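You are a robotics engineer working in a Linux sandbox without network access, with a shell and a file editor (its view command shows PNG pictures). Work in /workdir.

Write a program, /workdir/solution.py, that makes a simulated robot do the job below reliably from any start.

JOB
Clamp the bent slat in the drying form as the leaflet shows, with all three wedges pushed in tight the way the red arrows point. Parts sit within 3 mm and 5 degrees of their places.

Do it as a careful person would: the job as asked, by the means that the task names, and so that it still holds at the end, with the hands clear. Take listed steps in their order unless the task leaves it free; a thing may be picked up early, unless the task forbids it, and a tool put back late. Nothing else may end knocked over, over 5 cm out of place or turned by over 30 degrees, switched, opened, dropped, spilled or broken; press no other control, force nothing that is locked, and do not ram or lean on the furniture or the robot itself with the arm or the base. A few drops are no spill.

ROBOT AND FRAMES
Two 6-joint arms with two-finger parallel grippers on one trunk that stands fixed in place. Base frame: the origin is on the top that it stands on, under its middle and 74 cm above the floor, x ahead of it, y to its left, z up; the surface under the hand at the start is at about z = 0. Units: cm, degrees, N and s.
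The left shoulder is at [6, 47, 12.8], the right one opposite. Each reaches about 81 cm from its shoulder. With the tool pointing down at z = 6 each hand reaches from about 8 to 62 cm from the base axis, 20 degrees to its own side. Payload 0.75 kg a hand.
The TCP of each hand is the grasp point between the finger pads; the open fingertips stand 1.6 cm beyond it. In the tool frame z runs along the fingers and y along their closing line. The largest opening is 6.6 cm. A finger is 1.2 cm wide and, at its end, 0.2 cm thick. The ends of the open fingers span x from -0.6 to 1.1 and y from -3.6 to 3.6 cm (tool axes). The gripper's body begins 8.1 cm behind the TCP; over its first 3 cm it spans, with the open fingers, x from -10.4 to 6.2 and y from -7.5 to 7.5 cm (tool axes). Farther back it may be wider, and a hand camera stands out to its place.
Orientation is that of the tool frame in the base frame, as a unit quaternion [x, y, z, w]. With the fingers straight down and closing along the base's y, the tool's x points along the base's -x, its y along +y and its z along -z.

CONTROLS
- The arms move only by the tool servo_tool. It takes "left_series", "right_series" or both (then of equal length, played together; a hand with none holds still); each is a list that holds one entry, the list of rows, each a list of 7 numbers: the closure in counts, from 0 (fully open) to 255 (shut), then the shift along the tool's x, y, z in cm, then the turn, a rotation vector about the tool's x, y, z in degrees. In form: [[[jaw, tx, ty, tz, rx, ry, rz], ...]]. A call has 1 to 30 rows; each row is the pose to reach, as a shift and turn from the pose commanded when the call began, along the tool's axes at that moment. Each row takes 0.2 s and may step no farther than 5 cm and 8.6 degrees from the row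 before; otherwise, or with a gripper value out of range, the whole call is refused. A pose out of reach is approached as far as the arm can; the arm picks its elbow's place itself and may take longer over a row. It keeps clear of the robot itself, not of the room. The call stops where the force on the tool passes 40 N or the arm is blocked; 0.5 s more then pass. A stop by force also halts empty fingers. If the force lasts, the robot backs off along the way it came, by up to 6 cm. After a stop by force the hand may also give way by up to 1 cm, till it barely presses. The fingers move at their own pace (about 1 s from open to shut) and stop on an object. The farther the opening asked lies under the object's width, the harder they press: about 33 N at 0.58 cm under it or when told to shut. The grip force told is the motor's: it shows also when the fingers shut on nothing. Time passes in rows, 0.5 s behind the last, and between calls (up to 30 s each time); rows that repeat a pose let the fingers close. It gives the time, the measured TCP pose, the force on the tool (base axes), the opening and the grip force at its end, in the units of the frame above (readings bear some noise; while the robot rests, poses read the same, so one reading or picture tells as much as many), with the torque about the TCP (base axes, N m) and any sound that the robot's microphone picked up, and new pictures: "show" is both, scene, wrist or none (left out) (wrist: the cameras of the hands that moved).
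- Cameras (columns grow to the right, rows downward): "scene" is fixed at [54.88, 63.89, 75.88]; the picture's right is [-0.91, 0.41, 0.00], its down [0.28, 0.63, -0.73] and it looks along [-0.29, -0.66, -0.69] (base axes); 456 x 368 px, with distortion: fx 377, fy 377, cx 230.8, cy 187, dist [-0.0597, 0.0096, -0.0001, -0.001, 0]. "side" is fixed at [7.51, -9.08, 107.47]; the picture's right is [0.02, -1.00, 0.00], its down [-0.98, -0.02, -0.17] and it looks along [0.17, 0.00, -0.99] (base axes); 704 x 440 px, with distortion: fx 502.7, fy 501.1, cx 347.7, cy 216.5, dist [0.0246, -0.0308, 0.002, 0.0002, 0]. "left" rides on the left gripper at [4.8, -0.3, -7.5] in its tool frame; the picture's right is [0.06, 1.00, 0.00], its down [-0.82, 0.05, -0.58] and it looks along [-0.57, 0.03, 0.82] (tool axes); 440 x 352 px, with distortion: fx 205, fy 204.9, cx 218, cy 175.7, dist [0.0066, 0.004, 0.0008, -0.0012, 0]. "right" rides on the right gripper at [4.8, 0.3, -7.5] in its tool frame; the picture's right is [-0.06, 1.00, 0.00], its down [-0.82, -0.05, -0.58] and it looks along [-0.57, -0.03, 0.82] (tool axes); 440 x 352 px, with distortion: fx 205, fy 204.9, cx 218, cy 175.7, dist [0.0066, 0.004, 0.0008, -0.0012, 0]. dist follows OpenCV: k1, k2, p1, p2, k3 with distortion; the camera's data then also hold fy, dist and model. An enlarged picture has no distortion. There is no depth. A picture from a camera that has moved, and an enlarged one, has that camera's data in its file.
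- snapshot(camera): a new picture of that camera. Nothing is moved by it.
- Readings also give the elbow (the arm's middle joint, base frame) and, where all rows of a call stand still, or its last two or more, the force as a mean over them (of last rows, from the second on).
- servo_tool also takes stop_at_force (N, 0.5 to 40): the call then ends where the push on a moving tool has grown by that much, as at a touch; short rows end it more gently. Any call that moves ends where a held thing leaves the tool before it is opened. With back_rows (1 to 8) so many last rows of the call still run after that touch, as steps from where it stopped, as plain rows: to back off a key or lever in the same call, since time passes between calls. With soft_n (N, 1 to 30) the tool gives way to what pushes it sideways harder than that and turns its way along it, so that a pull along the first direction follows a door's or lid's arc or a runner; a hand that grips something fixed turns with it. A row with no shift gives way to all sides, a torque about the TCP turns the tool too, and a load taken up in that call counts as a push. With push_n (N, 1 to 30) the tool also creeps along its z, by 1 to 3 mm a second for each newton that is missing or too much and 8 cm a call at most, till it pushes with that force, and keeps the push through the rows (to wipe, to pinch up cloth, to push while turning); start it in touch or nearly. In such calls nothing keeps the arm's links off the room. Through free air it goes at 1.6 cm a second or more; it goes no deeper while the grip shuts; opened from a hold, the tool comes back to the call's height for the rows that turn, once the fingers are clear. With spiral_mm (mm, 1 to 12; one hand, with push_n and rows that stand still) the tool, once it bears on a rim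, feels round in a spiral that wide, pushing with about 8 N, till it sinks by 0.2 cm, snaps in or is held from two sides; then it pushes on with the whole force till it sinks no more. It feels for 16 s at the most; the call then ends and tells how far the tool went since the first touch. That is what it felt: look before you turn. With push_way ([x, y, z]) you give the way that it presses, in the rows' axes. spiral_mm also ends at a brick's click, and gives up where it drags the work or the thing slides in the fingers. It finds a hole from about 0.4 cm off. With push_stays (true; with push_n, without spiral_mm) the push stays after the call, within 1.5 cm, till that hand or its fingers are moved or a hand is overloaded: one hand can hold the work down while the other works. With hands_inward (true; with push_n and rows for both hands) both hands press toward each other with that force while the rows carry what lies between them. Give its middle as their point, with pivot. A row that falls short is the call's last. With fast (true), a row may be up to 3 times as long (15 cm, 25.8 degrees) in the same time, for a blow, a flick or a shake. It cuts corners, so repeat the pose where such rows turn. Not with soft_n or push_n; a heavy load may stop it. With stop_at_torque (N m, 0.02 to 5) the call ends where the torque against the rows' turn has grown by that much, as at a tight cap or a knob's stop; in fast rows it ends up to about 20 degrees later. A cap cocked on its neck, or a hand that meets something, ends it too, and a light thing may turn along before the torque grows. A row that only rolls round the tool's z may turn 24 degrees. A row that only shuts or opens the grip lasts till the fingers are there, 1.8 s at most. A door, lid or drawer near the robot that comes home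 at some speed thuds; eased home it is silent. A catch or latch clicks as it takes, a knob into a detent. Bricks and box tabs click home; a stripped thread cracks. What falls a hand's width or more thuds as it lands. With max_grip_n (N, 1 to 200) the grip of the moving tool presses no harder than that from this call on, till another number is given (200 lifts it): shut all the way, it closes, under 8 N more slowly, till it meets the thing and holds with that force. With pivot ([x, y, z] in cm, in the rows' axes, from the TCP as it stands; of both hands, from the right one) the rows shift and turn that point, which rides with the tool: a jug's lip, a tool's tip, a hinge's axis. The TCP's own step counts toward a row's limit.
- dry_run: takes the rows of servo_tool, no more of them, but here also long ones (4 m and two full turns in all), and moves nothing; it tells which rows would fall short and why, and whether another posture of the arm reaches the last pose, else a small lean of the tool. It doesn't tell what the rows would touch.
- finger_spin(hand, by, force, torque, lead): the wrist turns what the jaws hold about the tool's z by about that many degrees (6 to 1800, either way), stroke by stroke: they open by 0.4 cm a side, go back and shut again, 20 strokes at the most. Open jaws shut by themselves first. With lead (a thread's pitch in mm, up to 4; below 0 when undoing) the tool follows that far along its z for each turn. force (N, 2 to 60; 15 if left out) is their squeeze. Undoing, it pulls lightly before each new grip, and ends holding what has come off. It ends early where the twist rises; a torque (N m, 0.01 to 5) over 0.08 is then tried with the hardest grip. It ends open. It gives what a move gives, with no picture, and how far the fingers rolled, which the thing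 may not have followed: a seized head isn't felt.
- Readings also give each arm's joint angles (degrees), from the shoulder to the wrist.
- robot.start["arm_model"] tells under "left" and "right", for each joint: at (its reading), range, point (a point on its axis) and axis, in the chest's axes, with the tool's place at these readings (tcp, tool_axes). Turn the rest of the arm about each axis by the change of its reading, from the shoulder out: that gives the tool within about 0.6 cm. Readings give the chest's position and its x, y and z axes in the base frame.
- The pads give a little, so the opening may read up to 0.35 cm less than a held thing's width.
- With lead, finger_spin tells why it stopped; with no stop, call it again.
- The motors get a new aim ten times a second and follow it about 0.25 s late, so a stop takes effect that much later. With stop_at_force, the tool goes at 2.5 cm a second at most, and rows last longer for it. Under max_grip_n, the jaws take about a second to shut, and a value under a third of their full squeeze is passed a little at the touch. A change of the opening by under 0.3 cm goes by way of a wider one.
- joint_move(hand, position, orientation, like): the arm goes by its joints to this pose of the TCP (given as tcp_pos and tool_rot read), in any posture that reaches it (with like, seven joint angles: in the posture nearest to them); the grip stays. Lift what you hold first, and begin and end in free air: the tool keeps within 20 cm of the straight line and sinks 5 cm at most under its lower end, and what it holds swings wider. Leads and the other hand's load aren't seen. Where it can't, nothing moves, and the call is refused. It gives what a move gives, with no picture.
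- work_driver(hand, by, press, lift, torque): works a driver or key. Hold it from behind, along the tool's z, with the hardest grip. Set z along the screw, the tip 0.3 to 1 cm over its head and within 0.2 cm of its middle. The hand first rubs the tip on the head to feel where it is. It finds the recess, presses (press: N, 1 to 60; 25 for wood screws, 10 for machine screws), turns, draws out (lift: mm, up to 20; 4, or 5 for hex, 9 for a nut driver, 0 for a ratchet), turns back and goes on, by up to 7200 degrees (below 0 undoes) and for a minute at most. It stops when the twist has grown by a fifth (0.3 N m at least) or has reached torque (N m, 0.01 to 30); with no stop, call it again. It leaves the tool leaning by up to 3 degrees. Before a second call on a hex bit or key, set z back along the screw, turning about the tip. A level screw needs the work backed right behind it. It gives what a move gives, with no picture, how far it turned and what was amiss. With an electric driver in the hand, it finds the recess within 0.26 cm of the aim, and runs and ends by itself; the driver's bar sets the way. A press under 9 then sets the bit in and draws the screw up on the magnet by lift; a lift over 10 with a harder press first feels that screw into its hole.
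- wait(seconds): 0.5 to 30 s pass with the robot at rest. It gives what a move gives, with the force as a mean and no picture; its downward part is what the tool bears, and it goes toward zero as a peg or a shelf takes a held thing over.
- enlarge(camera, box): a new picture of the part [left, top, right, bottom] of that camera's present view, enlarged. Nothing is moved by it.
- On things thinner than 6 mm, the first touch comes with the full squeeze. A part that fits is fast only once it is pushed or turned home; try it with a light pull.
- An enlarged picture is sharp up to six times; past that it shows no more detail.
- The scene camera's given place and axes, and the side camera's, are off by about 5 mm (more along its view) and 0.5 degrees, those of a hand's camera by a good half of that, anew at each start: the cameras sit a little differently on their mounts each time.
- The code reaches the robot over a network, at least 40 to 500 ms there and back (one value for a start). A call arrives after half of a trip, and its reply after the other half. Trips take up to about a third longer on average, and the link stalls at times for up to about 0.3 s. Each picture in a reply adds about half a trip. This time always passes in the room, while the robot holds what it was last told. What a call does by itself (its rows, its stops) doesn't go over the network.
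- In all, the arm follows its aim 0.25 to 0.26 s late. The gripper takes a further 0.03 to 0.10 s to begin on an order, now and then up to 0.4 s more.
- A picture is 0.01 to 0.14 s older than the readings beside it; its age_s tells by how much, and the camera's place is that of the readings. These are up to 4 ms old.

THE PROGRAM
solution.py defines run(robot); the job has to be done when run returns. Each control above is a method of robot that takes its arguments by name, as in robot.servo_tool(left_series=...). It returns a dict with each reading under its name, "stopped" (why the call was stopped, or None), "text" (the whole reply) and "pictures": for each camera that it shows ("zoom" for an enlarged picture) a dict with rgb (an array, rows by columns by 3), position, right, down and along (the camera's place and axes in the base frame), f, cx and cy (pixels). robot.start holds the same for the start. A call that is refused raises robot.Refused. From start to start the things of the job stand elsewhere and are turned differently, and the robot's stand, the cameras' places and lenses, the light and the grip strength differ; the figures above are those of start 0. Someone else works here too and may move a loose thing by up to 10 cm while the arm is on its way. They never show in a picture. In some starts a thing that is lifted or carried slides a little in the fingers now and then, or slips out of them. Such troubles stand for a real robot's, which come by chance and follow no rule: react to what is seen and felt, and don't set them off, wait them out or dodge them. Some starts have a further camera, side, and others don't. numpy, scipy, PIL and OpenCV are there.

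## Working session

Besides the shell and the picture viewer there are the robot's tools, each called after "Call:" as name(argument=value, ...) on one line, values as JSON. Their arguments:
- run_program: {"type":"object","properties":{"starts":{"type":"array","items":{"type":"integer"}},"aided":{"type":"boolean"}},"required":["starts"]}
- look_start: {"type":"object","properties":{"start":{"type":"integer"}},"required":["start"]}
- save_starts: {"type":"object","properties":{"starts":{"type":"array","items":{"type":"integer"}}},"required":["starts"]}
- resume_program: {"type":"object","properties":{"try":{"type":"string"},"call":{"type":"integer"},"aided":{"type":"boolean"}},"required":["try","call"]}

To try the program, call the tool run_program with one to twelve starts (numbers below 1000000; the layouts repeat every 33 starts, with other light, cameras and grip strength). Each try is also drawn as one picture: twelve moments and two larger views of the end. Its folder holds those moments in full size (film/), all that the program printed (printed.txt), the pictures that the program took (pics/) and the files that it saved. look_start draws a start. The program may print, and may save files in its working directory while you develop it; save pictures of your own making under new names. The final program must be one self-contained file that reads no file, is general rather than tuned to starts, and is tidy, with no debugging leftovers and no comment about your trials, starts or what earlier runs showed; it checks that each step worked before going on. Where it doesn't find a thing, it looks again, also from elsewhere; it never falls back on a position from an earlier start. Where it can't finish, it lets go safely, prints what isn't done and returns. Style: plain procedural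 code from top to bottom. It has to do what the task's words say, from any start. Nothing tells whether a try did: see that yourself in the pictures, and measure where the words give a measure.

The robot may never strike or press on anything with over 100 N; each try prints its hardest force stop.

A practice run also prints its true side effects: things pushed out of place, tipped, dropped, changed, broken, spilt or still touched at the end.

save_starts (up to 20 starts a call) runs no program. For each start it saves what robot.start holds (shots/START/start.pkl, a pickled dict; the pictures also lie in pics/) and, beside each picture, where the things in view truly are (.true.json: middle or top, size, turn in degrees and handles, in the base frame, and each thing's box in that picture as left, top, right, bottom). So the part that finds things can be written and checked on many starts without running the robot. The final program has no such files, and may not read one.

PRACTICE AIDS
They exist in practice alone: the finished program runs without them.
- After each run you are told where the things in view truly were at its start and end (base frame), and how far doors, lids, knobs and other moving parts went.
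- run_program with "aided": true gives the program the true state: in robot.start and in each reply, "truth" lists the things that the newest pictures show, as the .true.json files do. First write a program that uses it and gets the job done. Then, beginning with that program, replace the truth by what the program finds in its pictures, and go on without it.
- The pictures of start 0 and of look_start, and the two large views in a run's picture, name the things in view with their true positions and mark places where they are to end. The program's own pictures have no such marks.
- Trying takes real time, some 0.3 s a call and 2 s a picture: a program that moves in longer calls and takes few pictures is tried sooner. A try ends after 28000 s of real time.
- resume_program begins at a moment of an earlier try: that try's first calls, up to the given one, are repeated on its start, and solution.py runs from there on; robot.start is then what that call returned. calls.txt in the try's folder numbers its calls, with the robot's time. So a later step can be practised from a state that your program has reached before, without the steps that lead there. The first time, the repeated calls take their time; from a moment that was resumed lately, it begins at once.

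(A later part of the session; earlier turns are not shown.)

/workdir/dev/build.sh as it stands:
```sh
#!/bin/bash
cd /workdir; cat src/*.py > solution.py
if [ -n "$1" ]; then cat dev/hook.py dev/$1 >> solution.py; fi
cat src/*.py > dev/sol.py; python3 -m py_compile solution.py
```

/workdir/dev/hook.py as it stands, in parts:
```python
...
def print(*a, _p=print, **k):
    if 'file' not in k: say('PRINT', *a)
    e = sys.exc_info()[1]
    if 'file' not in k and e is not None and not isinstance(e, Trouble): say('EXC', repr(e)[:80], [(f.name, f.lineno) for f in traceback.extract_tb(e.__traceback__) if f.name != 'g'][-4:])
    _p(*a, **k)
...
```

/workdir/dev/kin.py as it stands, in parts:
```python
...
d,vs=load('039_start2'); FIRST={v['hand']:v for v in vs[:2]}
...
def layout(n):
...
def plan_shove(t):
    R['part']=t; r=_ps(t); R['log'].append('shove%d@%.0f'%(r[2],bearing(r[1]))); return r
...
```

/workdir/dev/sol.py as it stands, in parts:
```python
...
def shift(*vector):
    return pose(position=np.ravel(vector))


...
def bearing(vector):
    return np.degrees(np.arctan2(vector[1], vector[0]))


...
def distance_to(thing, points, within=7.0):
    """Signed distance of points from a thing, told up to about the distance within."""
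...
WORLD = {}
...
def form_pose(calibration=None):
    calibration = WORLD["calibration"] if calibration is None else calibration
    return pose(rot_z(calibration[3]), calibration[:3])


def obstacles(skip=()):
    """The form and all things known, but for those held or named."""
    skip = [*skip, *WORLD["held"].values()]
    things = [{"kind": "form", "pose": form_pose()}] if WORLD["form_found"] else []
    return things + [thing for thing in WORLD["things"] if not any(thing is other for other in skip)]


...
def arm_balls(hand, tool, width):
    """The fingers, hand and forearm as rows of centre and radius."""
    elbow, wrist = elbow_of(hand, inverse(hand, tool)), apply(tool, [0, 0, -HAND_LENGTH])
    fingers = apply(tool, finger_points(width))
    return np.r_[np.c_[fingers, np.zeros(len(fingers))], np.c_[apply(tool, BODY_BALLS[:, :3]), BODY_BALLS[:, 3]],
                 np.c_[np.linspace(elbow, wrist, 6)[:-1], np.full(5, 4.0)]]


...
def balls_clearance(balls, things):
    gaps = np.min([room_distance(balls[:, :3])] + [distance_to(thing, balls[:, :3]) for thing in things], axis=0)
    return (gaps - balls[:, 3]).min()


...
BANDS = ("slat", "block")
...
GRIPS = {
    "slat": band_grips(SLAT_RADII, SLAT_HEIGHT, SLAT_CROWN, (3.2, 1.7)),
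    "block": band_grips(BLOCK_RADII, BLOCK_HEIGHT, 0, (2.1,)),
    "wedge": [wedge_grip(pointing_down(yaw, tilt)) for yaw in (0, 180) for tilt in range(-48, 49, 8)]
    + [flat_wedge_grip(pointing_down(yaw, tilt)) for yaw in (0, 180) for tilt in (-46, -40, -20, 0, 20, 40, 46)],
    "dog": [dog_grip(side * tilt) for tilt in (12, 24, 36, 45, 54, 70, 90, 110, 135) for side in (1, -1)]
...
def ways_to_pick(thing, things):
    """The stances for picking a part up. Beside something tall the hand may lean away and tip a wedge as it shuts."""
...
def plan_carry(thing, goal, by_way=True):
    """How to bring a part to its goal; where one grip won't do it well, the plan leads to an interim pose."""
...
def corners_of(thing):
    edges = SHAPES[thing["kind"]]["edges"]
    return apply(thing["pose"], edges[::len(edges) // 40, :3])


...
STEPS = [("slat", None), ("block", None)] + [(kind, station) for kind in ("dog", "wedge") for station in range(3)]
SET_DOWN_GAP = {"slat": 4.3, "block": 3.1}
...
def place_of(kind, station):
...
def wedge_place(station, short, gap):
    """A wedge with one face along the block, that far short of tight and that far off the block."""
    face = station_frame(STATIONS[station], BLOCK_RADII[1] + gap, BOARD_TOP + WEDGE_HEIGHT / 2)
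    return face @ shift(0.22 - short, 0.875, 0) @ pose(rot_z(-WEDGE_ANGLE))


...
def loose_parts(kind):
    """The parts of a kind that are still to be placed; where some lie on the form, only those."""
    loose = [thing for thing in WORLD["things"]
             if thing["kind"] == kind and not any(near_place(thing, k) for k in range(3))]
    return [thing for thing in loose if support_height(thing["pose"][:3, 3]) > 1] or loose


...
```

```bash
cd /workdir && while pgrep -f "kin.py" >/dev/null; do sleep 5; done; grep -c "^ok" /tmp/kin_a.txt; grep "FAIL\|TIGHT\|T(" /tmp/kin_a.txt | cut -c1-250; tail -2 /tmp/kin_a.txt | cut -c1-200; dev/build.sh; awk 'length>120' solution.py | wc -l; python3 -m pyflakes solution.py 2>&1 | head; diff solution.py solution_final_c.py; md5sum solution.py; cp solution.py solution_final_d.py; cp -r src src_ctx11b
```

```text
262
FAIL 27 dog2 moved[  5.6 -33.9] y169 r14:15 T(there is no way to grip the dog an|fetch,shove_clear,plan_shove) T(there is no way to grip the dog an|fetch,shove_clear,plan_shove) T(there is no way to grip the dog an|fetch,shove_clear,plan_shove) T(the
FAIL 27 wedge2 moved[ 45.2 -26.9] y-6 r5:6 T(there is no way to grip the wedge |fetch,shove_clear,plan_shove) T(there is no way to grip the wedge |fetch,shove_clear,plan_shove) T(there is no way to grip the wedge |fetch,shove_clear,plan_shove) T(ther
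ok   32 wedge1 moved[ 31.5 -31.6] y-176 r20:2 r20:2 2s
ok   32 wedge2 moved[ 49.1 -32.7] y-131 r8:4 r6:2 1s
0
python3.13: No module named pyflakes
400c400
<     """Distance from the table, the wall behind the leaflet, the arms' feet and the trunk, which leans back."""
---
>     """Distance from the table, the wall behind the leaflet, the arms' feet and the trunk."""
402c402
<     posts = [(0, 0, 5.8, 9.0), (2 - 0.31 * points[:, 2], 0, 3.3, 80.0)]
---
>     posts = [(0, 0, 5.8, 9.0), (-2, 0, 4.5, 80.0)]
480c480
<             arm["command"], arm["in_step"], goals = resting_command(hand), False, []
---
>             arm["command"], arm["in_step"] = resting_command(hand), False
620,628c620
< def would_follow(hand, way):
<     """Asks the robot whether it would follow a way without falling short."""
<     start, offsets = inv(WORLD["arms"][hand]["command"]), WORLD["calibration"][OFFSETS[hand]]
<     rows = [[0, *map(float, untwist(start @ forward(hand, inverse(hand, tool) - offsets)))]
<             for tool in way[::len(way) // 30 + 1]]
<     return "fall short" not in WORLD["robot"].dry_run(**{hand + "_series": [rows]})["text"]
< 
< 
< def plan_way(hand, goal, ask):
---
> def plan_way(hand, goal):
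643,644d634
<         if ask and gap > max(best[0], -2.0) and not would_follow(hand, way):
<             gap = min(gap, 0) - 1.9
654,655c644,645
<     """Goes to a pose in free air; after falling short, by a way that the robot says it can follow."""
<     for attempt in range(3):
---
>     """Goes to a pose in free air."""
>     for _ in range(2):
657c647
<         stopped = drive(hand, plan_way(hand, goal, attempt > 0))["stopped"]
---
>         stopped = drive(hand, plan_way(hand, goal))["stopped"]
961,962d950
< # Parts are sought no farther than this to either side of the form; what lies beyond belongs to other work.
< SEARCH_HALF_WIDTH = 58
1101d1088
<     bounds = np.array([[-10, 70], form_pose()[1, 3] + SEARCH_HALF_WIDTH * np.array([-1, 1])])
1103c1090
<               for middle, (low, high) in zip(np.clip(around[:2], *bounds.T), bounds))
---
>               for middle, low, high in zip(around, (-8, -72), (70, 60)))
1275,1276c1262
<             ours = abs(thing["pose"] - form_pose())[1, 3] < SEARCH_HALF_WIDTH
<             if ours and thing["trust"] > max([0.15] + [twin["trust"] for twin in twins]):
---
>             if thing["trust"] > max([0.15] + [twin["trust"] for twin in twins]):
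1787a1774
>     check_hold(hand)
d83a26e1d8b91b7954947726e1d194a8  solution.py
```

Call:
run_program(starts=[122,123,124,125,126,127,128,129,130,131,132])

```text
start 122: the program ran to its end; ended at 922 s after 585 calls; force stops 0; side effects: none; picture: runs/059_start122/film.png
truly, at the start (base frame, cm): bent slat middle [33.0, 15.2, 2.6], turned -176.0 degrees; curved clamping block middle [26.0, 33.3, 1.5], turned 28.0 degrees; bench dog middle [47.2, -29.4, 3.8], turned -149.0 degrees; wedge middle [35.4, -52.2, 2.1], turned -85.0 degrees; bench dog middle [20.8, -4.6, 3.8], turned -140.0 degrees; wedge middle [7.8, -29.4, 2.1], turned 156.0 degrees; bench dog middle [43.1, -43.9, 3.8], turned 44.0 degrees; wedge middle [12.3, -21.7, 2.1], turned -72.0 degrees; round peg middle [47.0, 54.0, 2.3], turned -90.0 degrees; narrow slat middle [39.7, 54.7, 1.0], turned -3.0 degrees; dog stand middle [35.0, -35.0, 1.3], turned -90.0 degrees; round peg middle [47.0, 59.0, 2.3], turned -90.0 degrees; wide splat middle [31.2, 54.7, 1.0], turned -1.0 degrees; peg stand middle [47.0, 56.5, 0.9], turned -90.0 degrees; narrow slat middle [22.5, 54.7, 1.0], turned 2.0 degrees; leaflet middle [61.2, -10.0, 13.3], turned -90.0 degrees
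truly, at the end (base frame, cm): bent slat middle [36.5, -11.7, 5.4], turned -90.0 degrees; curved clamping block middle [35.0, -11.3, 4.3], turned -90.0 degrees; bench dog middle [29.3, -11.2, 4.6], turned 101.0 degrees; wedge middle [33.1, -0.8, 4.9], turned -114.0 degrees; bench dog middle [30.9, -22.4, 4.6], turned -143.0 degrees; wedge middle [33.0, -21.9, 4.9], turned -78.0 degrees; bench dog middle [31.1, -0.1, 4.6], turned -1.0 degrees; wedge middle [31.4, -11.3, 4.9], turned -96.0 degrees; dog stand middle [35.0, -35.0, 1.3], turned -90.0 degrees; wide splat middle [31.2, 54.7, 1.0], turned -1.0 degrees; narrow slat middle [22.5, 54.7, 1.0], turned 2.0 degrees; narrow slat middle [39.7, 54.7, 1.0], turned -3.0 degrees; round peg middle [47.0, 54.0, 2.3], turned -90.0 degrees; peg stand middle [47.0, 56.5, 0.9], turned -90.0 degrees; round peg middle [47.0, 59.0, 2.3], turned -90.0 degrees
the slat is clamped

start 123: the program ran to its end; ended at 863 s after 667 calls; force stops 0; side effects: none; picture: runs/059_start123/film.png
truly, at the start (base frame, cm): bent slat middle [33.9, 21.5, 2.6], turned -178.0 degrees; curved clamping block middle [36.9, 42.3, 1.5], turned -171.0 degrees; bench dog middle [41.4, -21.0, 3.8], turned -153.0 degrees; wedge middle [30.8, -40.7, 2.1], turned 12.0 degrees; bench dog middle [18.8, -11.0, 3.8], turned -155.0 degrees; wedge middle [23.1, -36.3, 2.1], turned -106.0 degrees; bench dog middle [38.4, -42.7, 3.8], turned -88.0 degrees; wedge middle [16.8, -22.2, 2.1], turned -46.0 degrees; dog stand middle [35.0, -25.0, 1.3], turned -90.0 degrees; leaflet middle [61.2, 2.7, 13.3], turned -89.0 degrees
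truly, at the end (base frame, cm): bent slat middle [36.5, -1.5, 5.4], turned -90.0 degrees; curved clamping block middle [35.0, -1.4, 4.3], turned -90.0 degrees; bench dog middle [31.0, -12.4, 4.6], turned -98.0 degrees; wedge middle [33.0, -11.8, 4.9], turned -78.0 degrees; bench dog middle [31.1, 10.0, 4.6], turned -78.0 degrees; wedge middle [31.4, -1.3, 4.9], turned -96.0 degrees; bench dog middle [29.3, -1.3, 4.6], turned -123.0 degrees; wedge middle [33.1, 9.2, 4.9], turned -114.0 degrees; dog stand middle [35.0, -25.0, 1.3], turned -90.0 degrees; wide splat middle [31.2, 64.7, 1.0], turned -1.0 degrees; narrow slat middle [22.5, 64.7, 1.0], turned 2.0 degrees; narrow slat middle [39.7, 64.7, 1.0], turned -3.0 degrees; peg stand middle [47.0, 66.5, 0.9], turned -90.0 degrees
the slat is clamped

start 124: the program ran to its end; ended at 1243 s after 848 calls; force stops 0; side effects: none; picture: runs/059_start124/film.png
truly, at the start (base frame, cm): bent slat middle [29.7, 23.6, 2.6], turned -1.0 degrees; curved clamping block middle [37.6, 41.8, 1.5], turned -8.0 degrees; bench dog middle [30.5, -29.7, 3.8], turned 87.0 degrees; wedge middle [13.3, -12.8, 2.1], turned 177.0 degrees; bench dog middle [13.9, -27.8, 3.8], turned 135.0 degrees; wedge middle [35.2, -35.9, 2.1], turned 73.0 degrees; bench dog middle [47.9, -0.6, 3.8], turned 173.0 degrees; wedge middle [56.1, -27.4, 2.1], turned -145.0 degrees; dog stand middle [35.0, -25.0, 1.3], turned -90.0 degrees; leaflet middle [62.5, 8.5, 13.3], turned -90.0 degrees
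truly, at the end (base frame, cm): bent slat middle [36.5, -1.4, 5.4], turned -90.0 degrees; curved clamping block middle [35.0, -1.5, 4.3], turned -90.0 degrees; bench dog middle [29.3, -1.2, 4.6], turned -111.0 degrees; wedge middle [31.4, -1.3, 4.9], turned -95.0 degrees; bench dog middle [31.1, 9.9, 4.6], turned 176.0 degrees; wedge middle [33.1, 9.3, 4.9], turned -114.0 degrees; bench dog middle [31.0, -12.4, 4.6], turned 124.0 degrees; wedge middle [33.0, -11.9, 4.9], turned -78.0 degrees; dog stand middle [35.0, -25.0, 1.3], turned -90.0 degrees; wide splat middle [31.2, 64.7, 1.0], turned -1.0 degrees; narrow slat middle [22.5, 64.7, 1.0], turned 2.0 degrees; narrow slat middle [39.7, 64.7, 1.0], turned -3.0 degrees; peg stand middle [47.0, 66.5, 0.9], turned -90.0 degrees
the slat is clamped

start 125: the program ran to its end; ended at 884 s after 611 calls; force stops 0; side effects: none; picture: runs/059_start125/film.png
truly, at the start (base frame, cm): bent slat middle [35.3, 16.6, 2.6], turned -180.0 degrees; curved clamping block middle [44.5, 29.0, 1.5], turned -175.0 degrees; bench dog middle [22.0, -23.5, 3.8], turned 50.0 degrees; wedge middle [45.3, -38.6, 2.1], turned -164.0 degrees; bench dog middle [47.2, -30.4, 3.8], turned 24.0 degrees; wedge middle [13.0, -33.8, 2.1], turned 41.0 degrees; bench dog middle [22.8, -45.8, 3.8], turned -166.0 degrees; wedge middle [19.3, -11.3, 2.1], turned -5.0 degrees; round peg middle [47.0, 59.0, 2.3], turned -90.0 degrees; narrow slat middle [39.7, 59.7, 1.0], turned -3.0 degrees; wide splat middle [31.2, 59.7, 1.0], turned -1.0 degrees; dog stand middle [35.0, -30.0, 1.3], turned -90.0 degrees; peg stand middle [47.0, 61.5, 0.9], turned -90.0 degrees; round peg middle [47.0, 64.0, 2.3], turned -90.0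 degrees; narrow slat middle [22.5, 59.7, 1.0], turned 2.0 degrees
truly, at the end (base frame, cm): bent slat middle [36.5, -6.6, 5.4], turned -90.0 degrees; curved clamping block middle [35.0, -6.6, 4.3], turned -90.0 degrees; bench dog middle [31.0, -17.5, 4.6], turned 130.0 degrees; wedge middle [31.4, -6.3, 4.9], turned -96.0 degrees; bench dog middle [31.1, 5.0, 4.6], turned -9.0 degrees; wedge middle [33.0, -16.9, 4.9], turned -78.0 degrees; bench dog middle [29.3, -6.3, 4.6], turned 110.0 degrees; wedge middle [33.1, 4.3, 4.9], turned -114.0 degrees; dog stand middle [35.0, -30.0, 1.3], turned -90.0 degrees; wide splat middle [31.2, 59.7, 1.0], turned -1.0 degrees; narrow slat middle [22.5, 59.7, 1.0], turned 2.0 degrees; narrow slat middle [39.7, 59.7, 1.0], turned -3.0 degrees; round peg middle [47.0, 59.0, 2.3], turned -90.0 degrees; peg stand middle [47.0, 61.5, 0.9], turned -90.0 degrees; round peg middle [47.0, 64.0, 2.3], turned -90.0 degrees
trouble: the fingers don't get behind the block
trouble: the block isn't seen at its place
the slat is clamped

start 126: the program ran to its end; ended at 1050 s after 690 calls; force stops 1, the hardest at 40 N; side effects: none; picture: runs/059_start126/film.png
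truly, at the start (base frame, cm): bent slat middle [19.4, 23.4, 2.6], turned 172.0 degrees; curved clamping block middle [34.8, 36.5, 1.5], turned 19.0 degrees; bench dog middle [4.6, -26.4, 1.2], turned -101.0 degrees; wedge middle [51.7, -31.4, 2.1], turned 174.0 degrees; bench dog middle [37.2, -28.3, 3.8], turned 2.0 degrees; wedge middle [-0.9, -30.0, 2.1], turned 35.0 degrees; bench dog middle [34.2, -23.1, 3.8], turned -159.0 degrees; wedge middle [6.8, -17.6, 2.1], turned 82.0 degrees; leaflet middle [50.2, -3.6, 13.3], turned -90.0 degrees; dog stand middle [18.4, -27.7, 1.3], turned -101.0 degrees
truly, at the end (base frame, cm): bent slat middle [26.5, -1.7, 5.4], turned -90.0 degrees; curved clamping block middle [25.0, -1.3, 4.3], turned -90.0 degrees; bench dog middle [21.0, -12.4, 4.6], turned 103.0 degrees; wedge middle [21.4, -1.3, 4.9], turned -96.0 degrees; bench dog middle [21.1, 10.0, 4.6], turned -44.0 degrees; wedge middle [23.1, 9.2, 4.9], turned -114.0 degrees; bench dog middle [19.3, -1.2, 4.6], turned 55.0 degrees; wedge middle [23.0, -11.9, 4.9], turned -78.0 degrees; dog stand middle [18.4, -27.7, 1.3], turned -101.0 degrees; narrow slat middle [29.7, 64.7, 1.0], turned -3.0 degrees; wide splat middle [21.2, 64.7, 1.0], turned -1.0 degrees; peg stand middle [37.0, 66.5, 0.9], turned -90.0 degrees
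trouble: the wedge isn't in the fingers as it should be
the slat is clamped

start 127: the program ran to its end; ended at 829 s after 658 calls; force stops 0; side effects: none; picture: runs/059_start127/film.png
truly, at the start (base frame, cm): bent slat middle [31.2, 21.7, 2.6], turned -174.0 degrees; curved clamping block middle [47.7, 32.1, 1.5], turned 179.0 degrees; bench dog middle [24.1, -17.8, 3.8], turned 33.0 degrees; wedge middle [30.1, -34.4, 2.1], turned 87.0 degrees; bench dog middle [49.7, -24.2, 3.8], turned 70.0 degrees; wedge middle [46.6, -11.7, 2.1], turned -117.0 degrees; bench dog middle [47.0, 5.1, 3.8], turned -41.0 degrees; wedge middle [46.6, -32.9, 2.1], turned 175.0 degrees; dog stand middle [35.0, -25.0, 1.3], turned -90.0 degrees; leaflet middle [61.6, 2.3, 13.3], turned -90.0 degrees
truly, at the end (base frame, cm): bent slat middle [36.5, -1.5, 5.4], turned -90.0 degrees; curved clamping block middle [35.0, -1.7, 4.3], turned -90.0 degrees; bench dog middle [29.3, -1.2, 4.6], turned -51.0 degrees; wedge middle [31.4, -1.2, 4.9], turned -95.0 degrees; bench dog middle [31.0, -12.5, 4.6], turned 17.0 degrees; wedge middle [46.6, -11.7, 2.1], turned -117.0 degrees; bench dog middle [31.1, 9.9, 4.6], turned -3.0 degrees; wedge middle [33.1, 9.2, 4.9], turned -113.0 degrees; dog stand middle [35.0, -25.0, 1.3], turned -90.0 degrees; wide splat middle [31.2, 64.7, 1.0], turned -1.0 degrees; narrow slat middle [22.5, 64.7, 1.0], turned 2.0 degrees; narrow slat middle [39.7, 64.7, 1.0], turned -3.0 degrees; peg stand middle [47.0, 66.5, 0.9], turned -90.0 degrees
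trouble: the slat isn't seen at its place
trouble: there is no way to grip the wedge and bring it to its place
trouble: there is no way to grip the wedge and bring it to its place
trouble: there is no way to grip the wedge and bring it to its place
trouble: there is no way to grip the wedge and bring it to its place
not done: wedge 3

start 128: the program ran to its end; ended at 882 s after 628 calls; force stops 0; side effects: none; picture: runs/059_start128/film.png
truly, at the start (base frame, cm): bent slat middle [30.0, 21.6, 2.6], turned -179.0 degrees; curved clamping block middle [34.2, 40.8, 1.5], turned 39.0 degrees; bench dog middle [45.8, -12.5, 3.8], turned 66.0 degrees; wedge middle [23.7, -45.9, 2.1], turned -23.0 degrees; bench dog middle [20.7, -2.6, 3.8], turned -102.0 degrees; wedge middle [52.9, -35.8, 2.1], turned -23.0 degrees; bench dog middle [16.7, -21.6, 3.8], turned 101.0 degrees; wedge middle [11.2, -2.1, 2.1], turned -6.0 degrees; dog stand middle [35.0, -25.0, 1.3], turned -90.0 degrees; leaflet middle [61.9, -0.7, 13.3], turned -89.0 degrees
truly, at the end (base frame, cm): bent slat middle [36.5, -1.6, 5.4], turned -90.0 degrees; curved clamping block middle [35.0, -1.5, 4.3], turned -90.0 degrees; bench dog middle [31.0, -12.4, 4.6], turned 54.0 degrees; wedge middle [33.0, -11.8, 4.9], turned -78.0 degrees; bench dog middle [31.1, 10.0, 4.6], turned -27.0 degrees; wedge middle [31.4, -1.3, 4.9], turned -96.0 degrees; bench dog middle [29.3, -1.2, 4.6], turned 176.0 degrees; wedge middle [33.1, 9.2, 4.9], turned -114.0 degrees; dog stand middle [35.0, -25.0, 1.3], turned -90.0 degrees; wide splat middle [31.2, 64.7, 1.0], turned -1.0 degrees; narrow slat middle [22.5, 64.7, 1.0], turned 2.0 degrees; narrow slat middle [39.7,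 64.7, 1.0], turned -3.0 degrees; round peg middle [47.0, 64.0, 2.3], turned -90.0 degrees; peg stand middle [47.0, 66.5, 0.9], turned -90.0 degrees; round peg middle [47.0, 69.0, 2.3], turned -90.0 degrees
the slat is clamped

start 129: the program ran to its end; ended at 900 s after 620 calls; force stops 0; side effects: none; picture: runs/059_start129/film.png
truly, at the start (base frame, cm): bent slat middle [31.3, 23.5, 2.6], turned -168.0 degrees; curved clamping block middle [36.7, 41.1, 1.5], turned 29.0 degrees; bench dog middle [48.9, 4.5, 1.2], turned 88.0 degrees; wedge middle [16.2, -35.4, 2.1], turned 7.0 degrees; bench dog middle [17.8, -17.6, 3.8], turned -123.0 degrees; wedge middle [47.1, -11.3, 2.1], turned -68.0 degrees; bench dog middle [36.1, -22.3, 3.4], turned 57.0 degrees; wedge middle [46.9, -44.1, 2.1], turned 66.0 degrees; dog stand middle [35.0, -25.0, 1.3], turned -90.0 degrees; leaflet middle [62.6, -10.9, 13.3], turned -90.0 degrees
truly, at the end (base frame, cm): bent slat middle [36.5, -1.5, 5.4], turned -90.0 degrees; curved clamping block middle [35.0, -1.7, 4.3], turned -90.0 degrees; bench dog middle [31.0, -12.4, 4.6], turned 14.0 degrees; wedge middle [31.4, -1.4, 4.9], turned -95.0 degrees; bench dog middle [29.3, -1.3, 4.6], turned -11.0 degrees; wedge middle [33.0, -11.8, 4.9], turned -77.0 degrees; bench dog middle [31.1, 10.0, 4.6], turned -146.0 degrees; wedge middle [33.1, 9.2, 4.9], turned -113.0 degrees; dog stand middle [35.0, -25.1, 1.3], turned -90.0 degrees; wide splat middle [31.2, 64.7, 1.0], turned -1.0 degrees; narrow slat middle [22.5, 64.7, 1.0], turned 2.0 degrees; narrow slat middle [39.7, 64.7, 1.0], turned -3.0 degrees; peg stand middle [47.0, 66.5, 0.9], turned -90.0 degrees
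the slat is clamped

start 130: the program ran to its end; ended at 1076 s after 657 calls; force stops 0; side effects: none; picture: runs/059_start130/film.png
truly, at the start (base frame, cm): bent slat middle [34.9, 20.8, 2.6], turned -174.0 degrees; curved clamping block middle [28.2, 37.6, 1.5], turned -151.0 degrees; bench dog middle [37.6, -47.7, 3.8], turned -147.0 degrees; wedge middle [25.9, -34.9, 2.1], turned -129.0 degrees; bench dog middle [21.1, -7.0, 3.8], turned -103.0 degrees; wedge middle [47.6, -12.7, 2.1], turned -17.0 degrees; bench dog middle [44.2, -33.9, 3.8], turned -26.0 degrees; wedge middle [34.4, -35.1, 2.1], turned 105.0 degrees; dog stand middle [35.0, -25.0, 1.3], turned -90.0 degrees; leaflet middle [62.3, 1.0, 13.3], turned -90.0 degrees
truly, at the end (base frame, cm): bent slat middle [36.5, -1.4, 5.4], turned -90.0 degrees; curved clamping block middle [35.0, -1.7, 4.3], turned -90.0 degrees; bench dog middle [31.0, -12.5, 4.6], turned 143.0 degrees; wedge middle [31.4, -1.3, 4.9], turned -95.0 degrees; bench dog middle [31.1, 10.0, 4.6], turned -34.0 degrees; wedge middle [33.0, -11.9, 4.9], turned -77.0 degrees; bench dog middle [29.3, -1.2, 4.6], turned -92.0 degrees; wedge middle [33.1, 9.2, 4.9], turned -113.0 degrees; dog stand middle [35.0, -25.0, 1.3], turned -90.0 degrees; wide splat middle [31.2, 64.7, 1.0], turned -1.0 degrees; narrow slat middle [22.5, 64.7, 1.0], turned 2.0 degrees; narrow slat middle [39.7, 64.7, 1.0], turned -3.0 degrees; peg stand middle [47.0, 66.5, 0.9], turned -90.0 degrees
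the slat is clamped

start 131: the program ran to its end; ended at 1073 s after 602 calls; force stops 0; side effects: none; picture: runs/059_start131/film.png
truly, at the start (base frame, cm): bent slat middle [32.0, 23.0, 2.6], turned -168.0 degrees; curved clamping block middle [44.5, 39.2, 1.5], turned -1.0 degrees; bench dog middle [31.9, -32.0, 3.8], turned 120.0 degrees; wedge middle [58.8, -30.4, 2.1], turned 49.0 degrees; bench dog middle [12.5, -6.3, 3.8], turned -148.0 degrees; wedge middle [26.5, -39.4, 2.1], turned 123.0 degrees; bench dog middle [12.3, -14.4, 3.8], turned 163.0 degrees; wedge middle [36.5, -37.2, 2.1], turned 4.0 degrees; dog stand middle [35.0, -25.0, 1.3], turned -90.0 degrees; leaflet middle [62.4, -0.4, 13.3], turned -90.0 degrees
truly, at the end (base frame, cm): bent slat middle [36.5, -1.4, 5.4], turned -90.0 degrees; curved clamping block middle [35.0, -1.4, 4.3], turned -90.0 degrees; bench dog middle [31.0, -12.4, 4.6], turned -10.0 degrees; wedge middle [33.0, -11.8, 4.9], turned -78.0 degrees; bench dog middle [31.1, 10.0, 4.6], turned -65.0 degrees; wedge middle [33.1, 9.2, 4.9], turned -114.0 degrees; bench dog middle [29.3, -1.2, 4.6], turned -78.0 degrees; wedge middle [31.4, -1.2, 4.9], turned -96.0 degrees; dog stand middle [35.0, -25.0, 1.3], turned -90.0 degrees; wide splat middle [31.2, 64.7, 1.0], turned -1.0 degrees; narrow slat middle [22.5, 64.7, 1.0], turned 2.0 degrees; narrow slat middle [39.7, 64.7, 1.0], turned -3.0 degrees; peg stand middle [47.0, 66.5, 0.9], turned -90.0 degrees
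the slat is clamped

start 132: the program ran to its end; ended at 1089 s after 772 calls; force stops 0; side effects: none; picture: runs/059_start132/film.png
truly, at the start (base frame, cm): bent slat middle [18.2, 4.5, 2.6], turned 92.0 degrees; curved clamping block middle [41.2, 29.2, 1.5], turned 21.0 degrees; bench dog middle [45.4, -16.2, 3.8], turned 171.0 degrees; wedge middle [18.1, -33.1, 2.1], turned -138.0 degrees; bench dog middle [28.2, -32.7, 3.8], turned 45.0 degrees; wedge middle [42.7, -34.1, 2.1], turned 153.0 degrees; bench dog middle [47.3, -11.7, 3.8], turned 113.0 degrees; wedge middle [47.4, 3.3, 2.1], turned -85.0 degrees; leaflet middle [61.4, -4.6, 13.3], turned -88.0 degrees; dog stand middle [35.0, -25.0, 1.3], turned -90.0 degrees
truly, at the end (base frame, cm): bent slat middle [36.5, -1.6, 5.4], turned -90.0 degrees; curved clamping block middle [35.0, -1.4, 4.3], turned -90.0 degrees; bench dog middle [29.3, -1.2, 4.6], turned -135.0 degrees; wedge middle [31.4, -1.3, 4.9], turned -96.0 degrees; bench dog middle [31.1, 9.9, 4.6], turned 16.0 degrees; wedge middle [33.1, 9.2, 4.9], turned -114.0 degrees; bench dog middle [31.0, -12.5, 4.6], turned 80.0 degrees; wedge middle [33.0, -11.9, 4.9], turned -78.0 degrees; dog stand middle [35.0, -25.0, 1.3], turned -90.0 degrees; wide splat middle [31.2, 64.7, 1.0], turned -1.0 degrees; narrow slat middle [22.5, 64.7, 1.0], turned 2.0 degrees; narrow slat middle [39.7, 64.7, 1.0], turned -3.0 degrees; peg stand middle [47.0, 66.5, 0.9], turned -90.0 degrees
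trouble: the fingers don't get round the wedge
trouble: the fingers don't get round the wedge
the slat is clamped
```

```bash
cd /workdir; cat > dev/kin4.py <<'E'
from kin import *
R['move']=False
layout(28); R['rng']=np.random.default_rng(0)
t=min(loose_parts('wedge'),key=lambda t:norm(t['pose'][:2,3]-[46.6,-11.7]))
for kind,st in STEPS[:7]: [x for x in loose_parts(kind) if x is not t][0]['pose']=form_pose()@place_of(kind,st)
P0=t['pose'].copy(); L=[x for x in WORLD['things'] if x['kind']=='leaflet'][0]; L0=L['pose'].copy()
print('gap to form %.2f leaflet %.2f'%(distance_to(obstacles()[0],corners_of(t)).min(),distance_to(L,corners_of(t),20).min()))
for dx,dl in itertools.product((-0.3,-0.15,0,0.15),(0,-0.7,0.7)):
    t['pose']=shift(dx,0,0)@P0; L['pose']=shift(dl,0,0)@L0
    p=ways_to_pick(t,obstacles([t])); pl=plan_carry(t,form_pose()@wedge_place(2,1.7,0.19))
    try: s=plan_shove(t); s='shove %d@%.0f'%(s[2],bearing(s[1]))
    except Trouble: s='no shove'
    print(dx,dl,{k[0][0]+str(k[1]):round(v[0],1) for k,v in p.items()},'plan %.1f'%pl['cost'],s,flush=True)
E
python3 dev/kin4.py; ls runs/059_start127/pics | tail -12 | tr '\n' ' '
```

```text
gap to form 0.10 leaflet 3.00
-0.3 0 {} plan inf no shove
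-0.3 -0.7 {} plan inf no shove
-0.3 0.7 {} plan inf no shove
-0.15 0 {} plan inf no shove
-0.15 -0.7 {} plan inf no shove
-0.15 0.7 {'r20': np.float64(11.1)} plan 13.3 no shove
0 0 {'r7': np.float64(6.8)} plan 9.0 shove 6@63
0 -0.7 {'r7': np.float64(6.8)} plan 9.0 no shove
0 0.7 {'r7': np.float64(6.8), 'r6': np.float64(10.4), 'r20': np.float64(11.0)} plan 9.0 shove 6@63
0.15 0 {'r7': np.float64(6.7), 'r18': np.float64(7.5), 'r5': np.float64(8.9), 'r19': np.float64(10.0)} plan 8.8 shove 4@63
0.15 -0.7 {'r7': np.float64(6.8), 'r18': np.float64(7.5)} plan 9.0 shove 4@63
0.15 0.7 {'r7': np.float64(6.7), 'r18': np.float64(7.5), 'r5': np.float64(8.1), 'r6': np.float64(10.0), 'r19': np.float64(9.3), 'r3': np.float64(10.0), 'r21': np.float64(10.1)} plan 8.8 shove 4@63
699_left.json 699_left.png 700_zoom.json 700_zoom.png 704_left.json 704_left.png 705_zoom.json 705_zoom.png 708_left.json 708_left.png 709_zoom.json 709_zoom.png 
```

View /workdir/runs/059_start127/film.png

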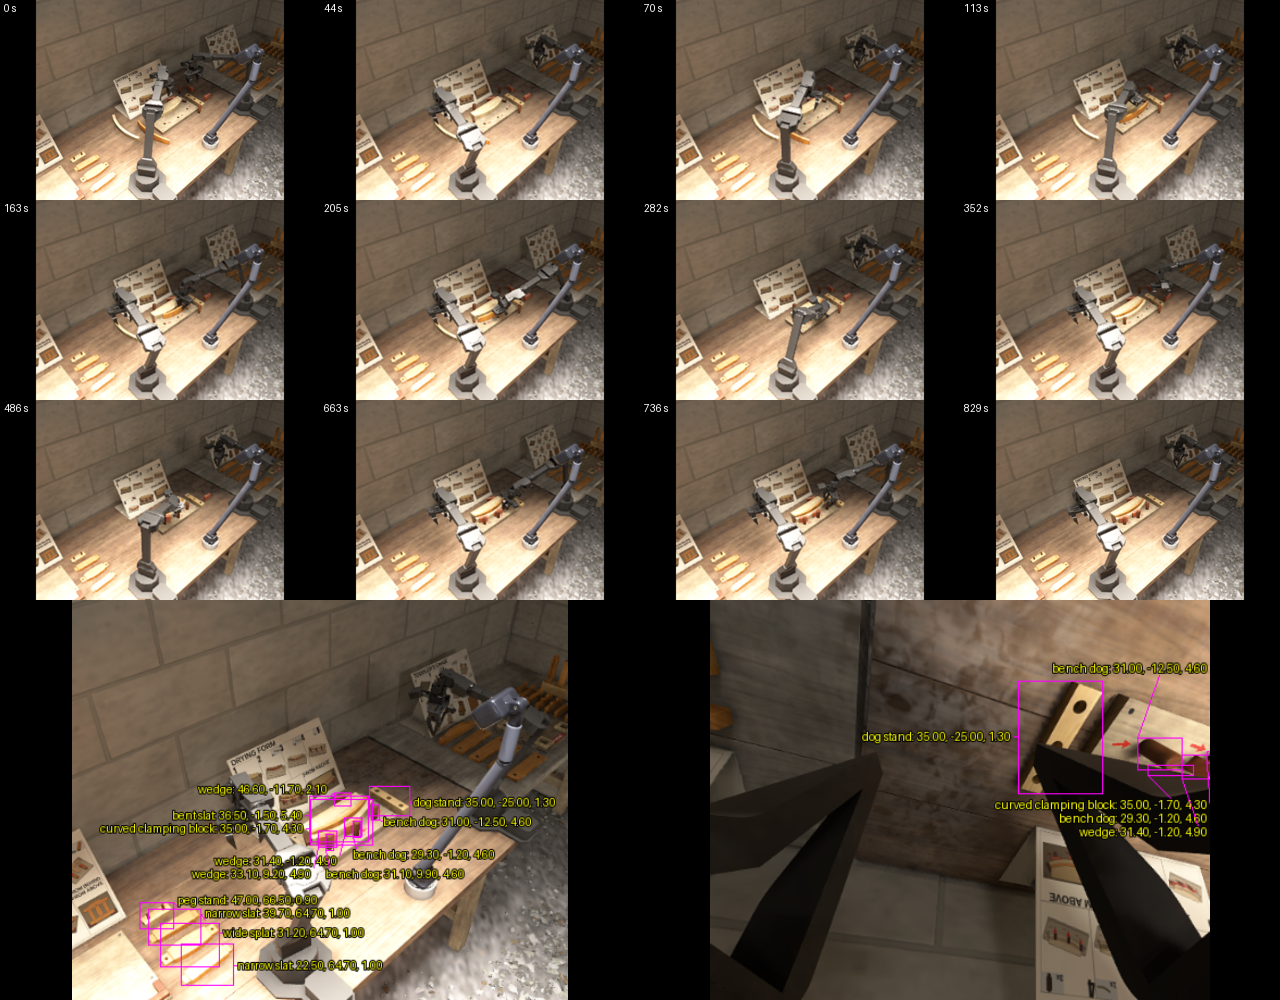

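```bash
cd /workdir && cat > dev/kin5.py <<'E'
# every part of every layout as the last of its kind, with measuring noise: is there a plan, and how much finger room has it?
from kin import *
R['move']=False
kinds=sys.argv[3].split(',') if len(sys.argv)>3 else ('slat','block','dog','wedge')
for n in range(int(sys.argv[1]),int(sys.argv[2])):
    layout(n); idx=[i for i,t in enumerate(WORLD['things']) if t['kind'] in kinds]
    for i in idx:
        layout(n); rng=np.random.default_rng(n); t=WORLD['things'][i]; kind=t['kind']
        last=max(k for k,s in enumerate(STEPS) if s[0]==kind)
        for k,st in STEPS[:last]:
            c=[x for x in loose_parts(k) if x is not t]
            if c: c[0]['pose']=form_pose()@place_of(k,st)
        goal=form_pose()@(shift(-SET_DOWN_GAP[kind],0,0)@place_of(kind,None) if kind in BANDS else place_of('dog',2) if kind=='dog' else wedge_place(2,1.7,0.19))
        P0=t['pose'].copy(); L=[x for x in WORLD['things'] if x['kind']=='leaflet'][0]; L0=L['pose'].copy(); res=[]; gaps=[]
        for dx,dy in ((0.25,0),(-0.25,0),(0,0.25),(0,-0.25)):
            t['pose']=shift(dx,dy,0)@P0; L['pose']=shift(-0.5,0,0)@L0
            pl=plan_carry(t,goal)
            if pl['cost']<np.inf:
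                b=arm_balls(pl['hand'],pl['from']@GRIPS[kind][pl['grip']]['pose'],pl['opening']); g=balls_clearance(b[b[:,3]==0],obstacles([t])); gaps.append(g)
                res.append('%s%d:%.0f%s g%.2f'%(pl['hand'][0],pl['grip'],pl['cost'],'' if pl['final'] else '*',g))
            else:
                gaps.append(-1)
                try: s=plan_shove(t); res.append('shove%d'%s[2])
                except Trouble: res.append('NONE')
        if min(gaps)<0.35: print(n,kind,P0[:3,3].round(1),'y%.0f'%bearing(P0[:3,0]),' | '.join(res),flush=True)
E
(timeout 1500 python3 dev/kin5.py 0 17 > /tmp/k5a.txt 2>&1 &); timeout 560 python3 dev/kin5.py 17 33 > /tmp/k5b.txt 2>&1; cat /tmp/k5a.txt /tmp/k5b.txt; cat runs/059_start126/calls.txt | grep -n joint_move | tr '\n' ' '
```

```text
3 dog [ 20.5 -20.8   1.2] y16 r8:8 g0.25 | r8:7 g0.43 | r8:8 g0.37 | r8:8 g0.31
8 slat [37.8 18.   2.6] y101 l72:6 g0.03 | l72:6 g0.03 | l6:5 g0.09 | l88:7 g0.27
22 slat [47.1  5.9  2.6] y-3 l70:5 g0.38 | l71:6 g0.22 | l70:5 g0.58 | l70:6 g0.58
27 dog [  4.6 -26.4   1.2] y169 r14:13* g0.44 | r14:17* g0.05 | r14:15* g0.19 | r14:14* g0.26
28 wedge [ 46.6 -11.7   2.1] y63 r7:9 g0.14 | NONE | r7:9 g0.09 | r7:9 g0.09
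1:1 0.9 s joint_move 3:3 5.5 s joint_move 508:508 786.7 s joint_move 535:535 830.0 s joint_move 587:587 902.4 s joint_move 644:644 983.3 s joint_move 664:664 1011.8 s joint_move 
```

View /workdir/runs/059_start126/film.png

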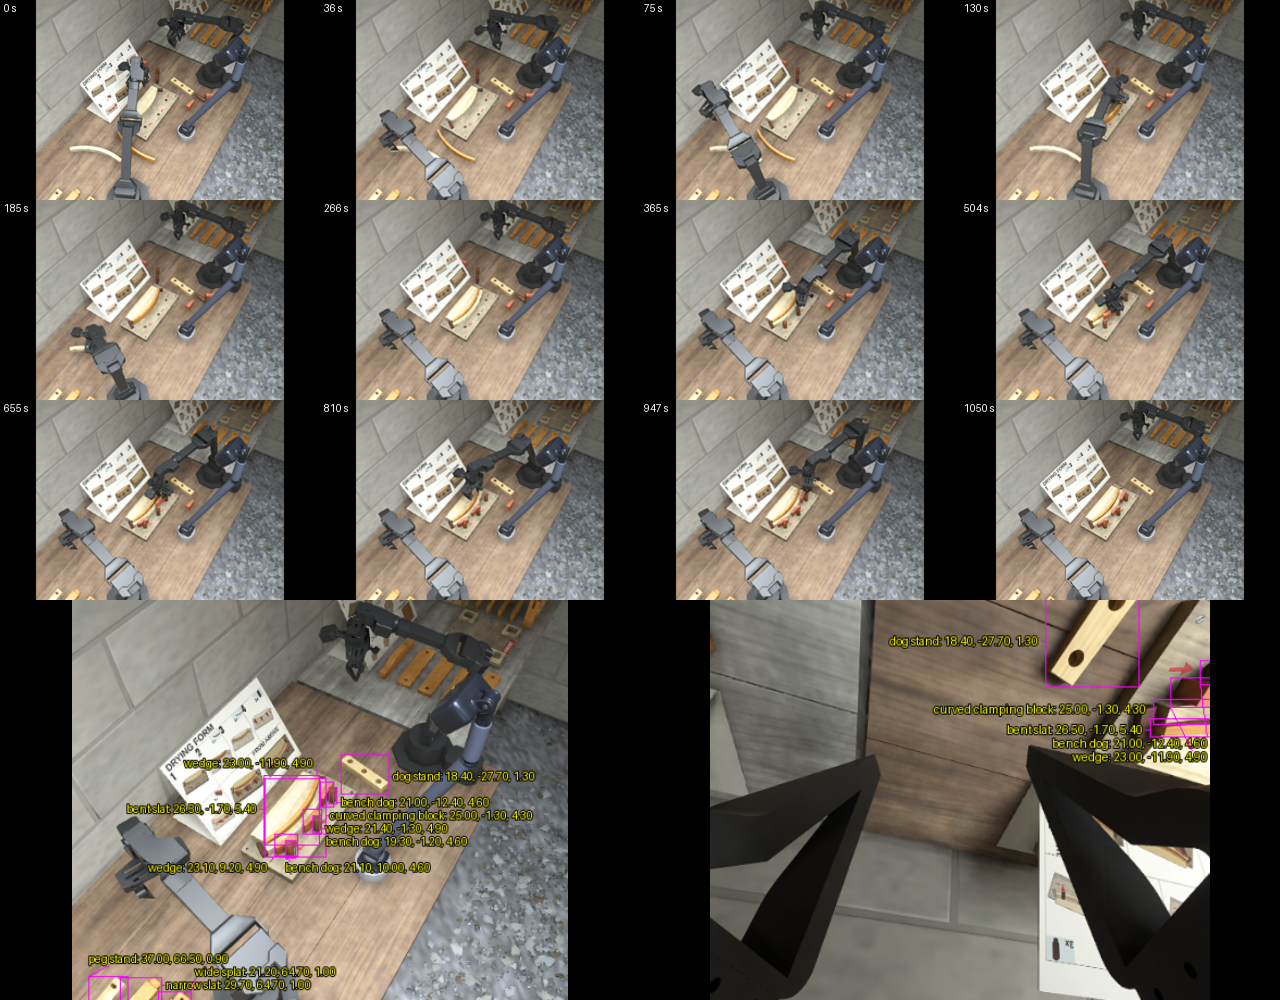

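```bash
cd /workdir && sed -n 485,540p runs/059_start126/calls.txt | tr '\n' '|'; echo; cat > dev/pics.py <<'E'
import sys,glob,cv2,numpy as np,os
run,a,b=sys.argv[1],int(sys.argv[2]),int(sys.argv[3]); zoom=len(sys.argv)>4
calls=[l.split() for l in open(f'/workdir/runs/{run}/calls.txt')]
shots=[c for c in calls if c[3] in('snapshot','enlarge')]
fs=sorted([f for f in glob.glob(f'/workdir/runs/{run}/pics/*.png') if not os.path.basename(f).startswith('000')],key=lambda f:int(os.path.basename(f).split('_')[0]))
ims=[]
for c,f in zip(shots,fs):
    if a<=int(c[0])<=b and (zoom or c[3]=='snapshot'):
        im=cv2.resize(cv2.imread(f),(440,352)); cv2.putText(im,f'call {c[0]} {c[1]}s '+os.path.basename(f)[:-4],(3,14),0,0.5,(0,255,255),1); ims.append(im)
ims=ims[:12]; ims+=[ims[0]*0]*(-len(ims)%3)
cv2.imwrite('/tmp/pics.png',np.vstack([np.hstack(ims[k:k+3]) for k in range(0,len(ims),3)])); print(len(shots),len(fs))
E
python3 dev/pics.py 059_start126 480 548; cp /tmp/pics.png /tmp/p126.png; grep joint_move runs/059_start132/calls.txt | tr '\n' '|'
```

```text
485 753.6 s servo_tool|486 756.0 s servo_tool|487 756.2 s snapshot|488 756.5 s enlarge|489 758.3 s servo_tool|490 763.4 s servo_tool|491 763.6 s snapshot|492 763.9 s enlarge|493 765.8 s servo_tool|494 767.4 s servo_tool|495 767.6 s snapshot|496 767.9 s enlarge|497 769.0 s servo_tool|498 770.1 s servo_tool|499 771.3 s servo_tool|500 772.6 s servo_tool|501 773.5 s servo_tool|502 775.3 s servo_tool|503 777.0 s servo_tool|504 778.7 s servo_tool|505 781.1 s servo_tool|506 783.6 s servo_tool|507 785.8 s servo_tool|508 786.7 s joint_move|509 788.3 s servo_tool|510 788.5 s snapshot|511 790.0 s servo_tool|512 794.7 s servo_tool|513 794.9 s snapshot|514 796.6 s servo_tool|515 799.2 s servo_tool|516 799.4 s snapshot|517 801.0 s servo_tool|518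 807.2 s servo_tool|519 809.5 s servo_tool|520 809.7 s snapshot|521 811.4 s servo_tool|522 814.7 s servo_tool|523 814.9 s snapshot|524 815.2 s enlarge|525 816.9 s servo_tool|526 818.6 s servo_tool|527 818.8 s snapshot|528 819.1 s enlarge|529 820.8 s servo_tool|530 822.8 s servo_tool|531 823.0 s snapshot|532 823.4 s enlarge|533 827.7 s servo_tool|534 829.0 s servo_tool|535 830.0 s joint_move|536 833.5 s servo_tool|537 833.7 s snapshot|538 834.1 s enlarge|539 835.7 s servo_tool|540 838.1 s servo_tool|
169 169
1 0.9 s joint_move|3 5.3 s joint_move|508 731.0 s joint_move|513 743.7 s joint_move|564 807.3 s joint_move|569 815.9 s joint_move|726 1029.1 s joint_move|746 1052.7 s joint_move|
```

View /tmp/p126.png

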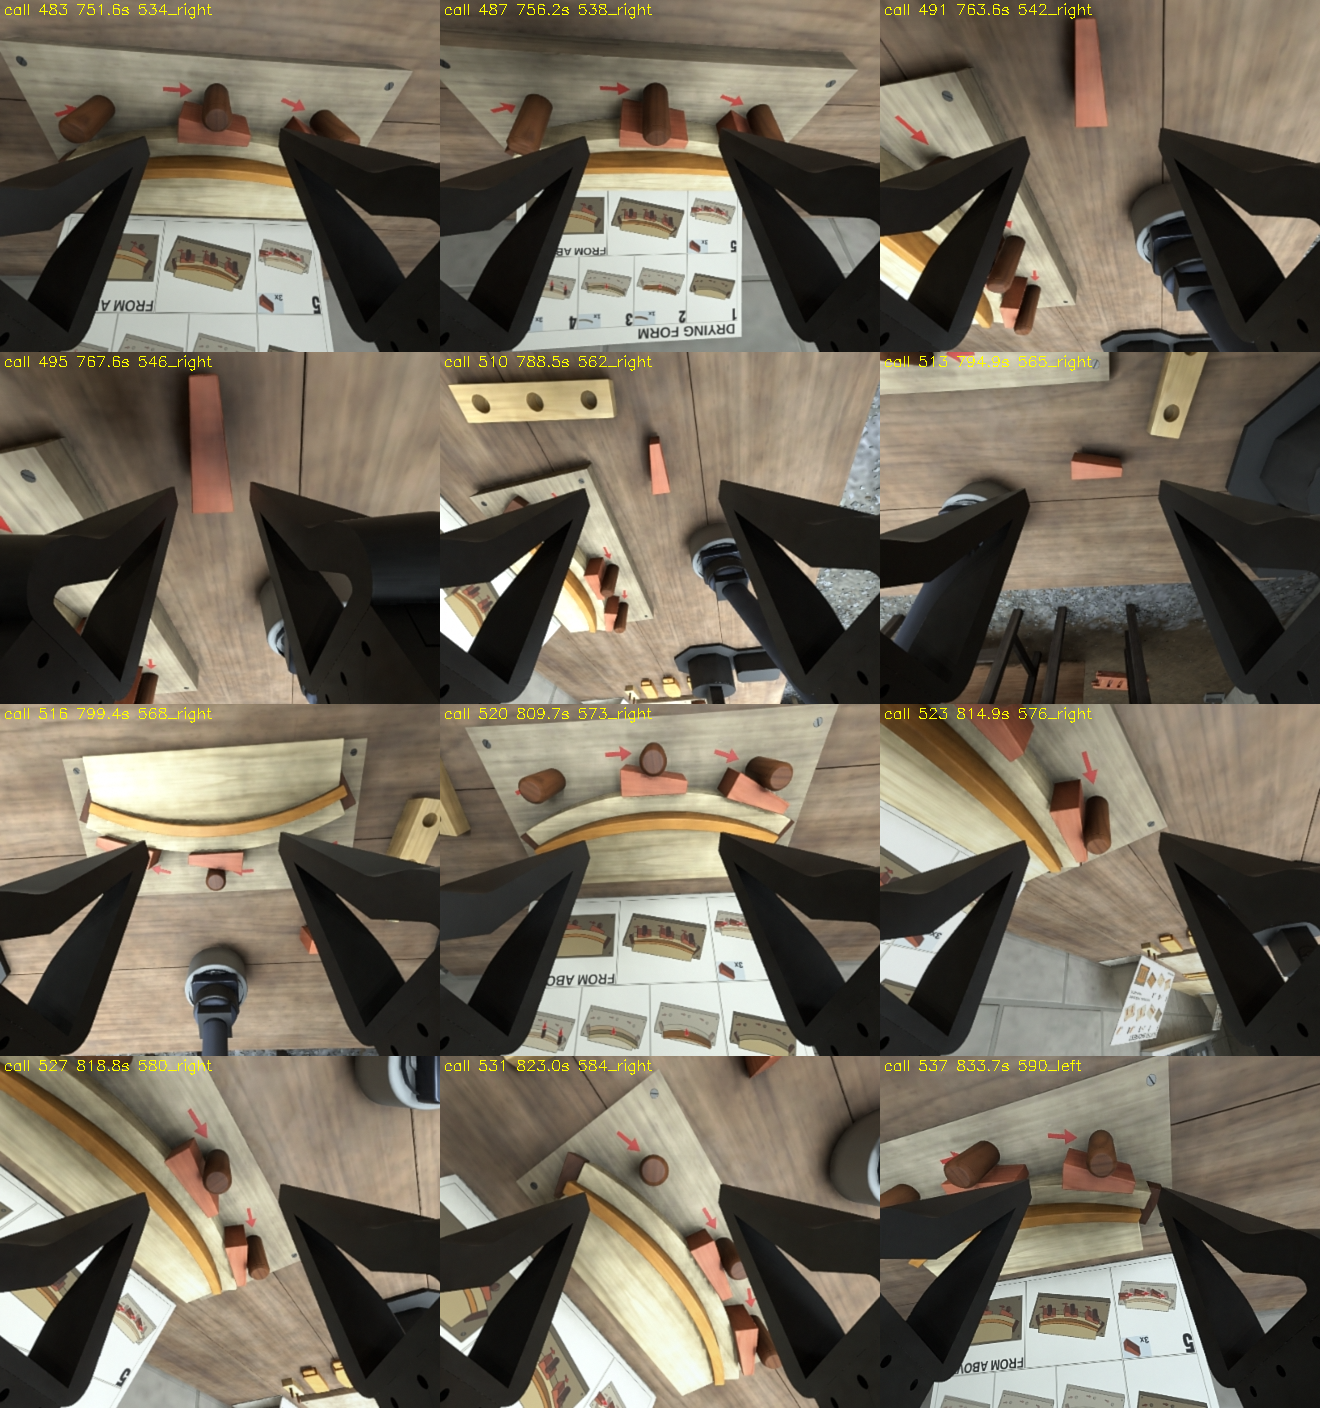

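```bash
cd /workdir && cat > solution.py <<'E'
def run(robot):
    print(robot.start['text'][:900])
    print(robot.start.get('stopped'))
    for c in ('right', 'scene'):
        r = robot.snapshot(camera=c)
    print([(t['name'], t['centre'], t['yaw'], t['tilt']) for t in r.get('truth', []) if t['name'] == 'wedge'])
E
```

```text
(no output)
```

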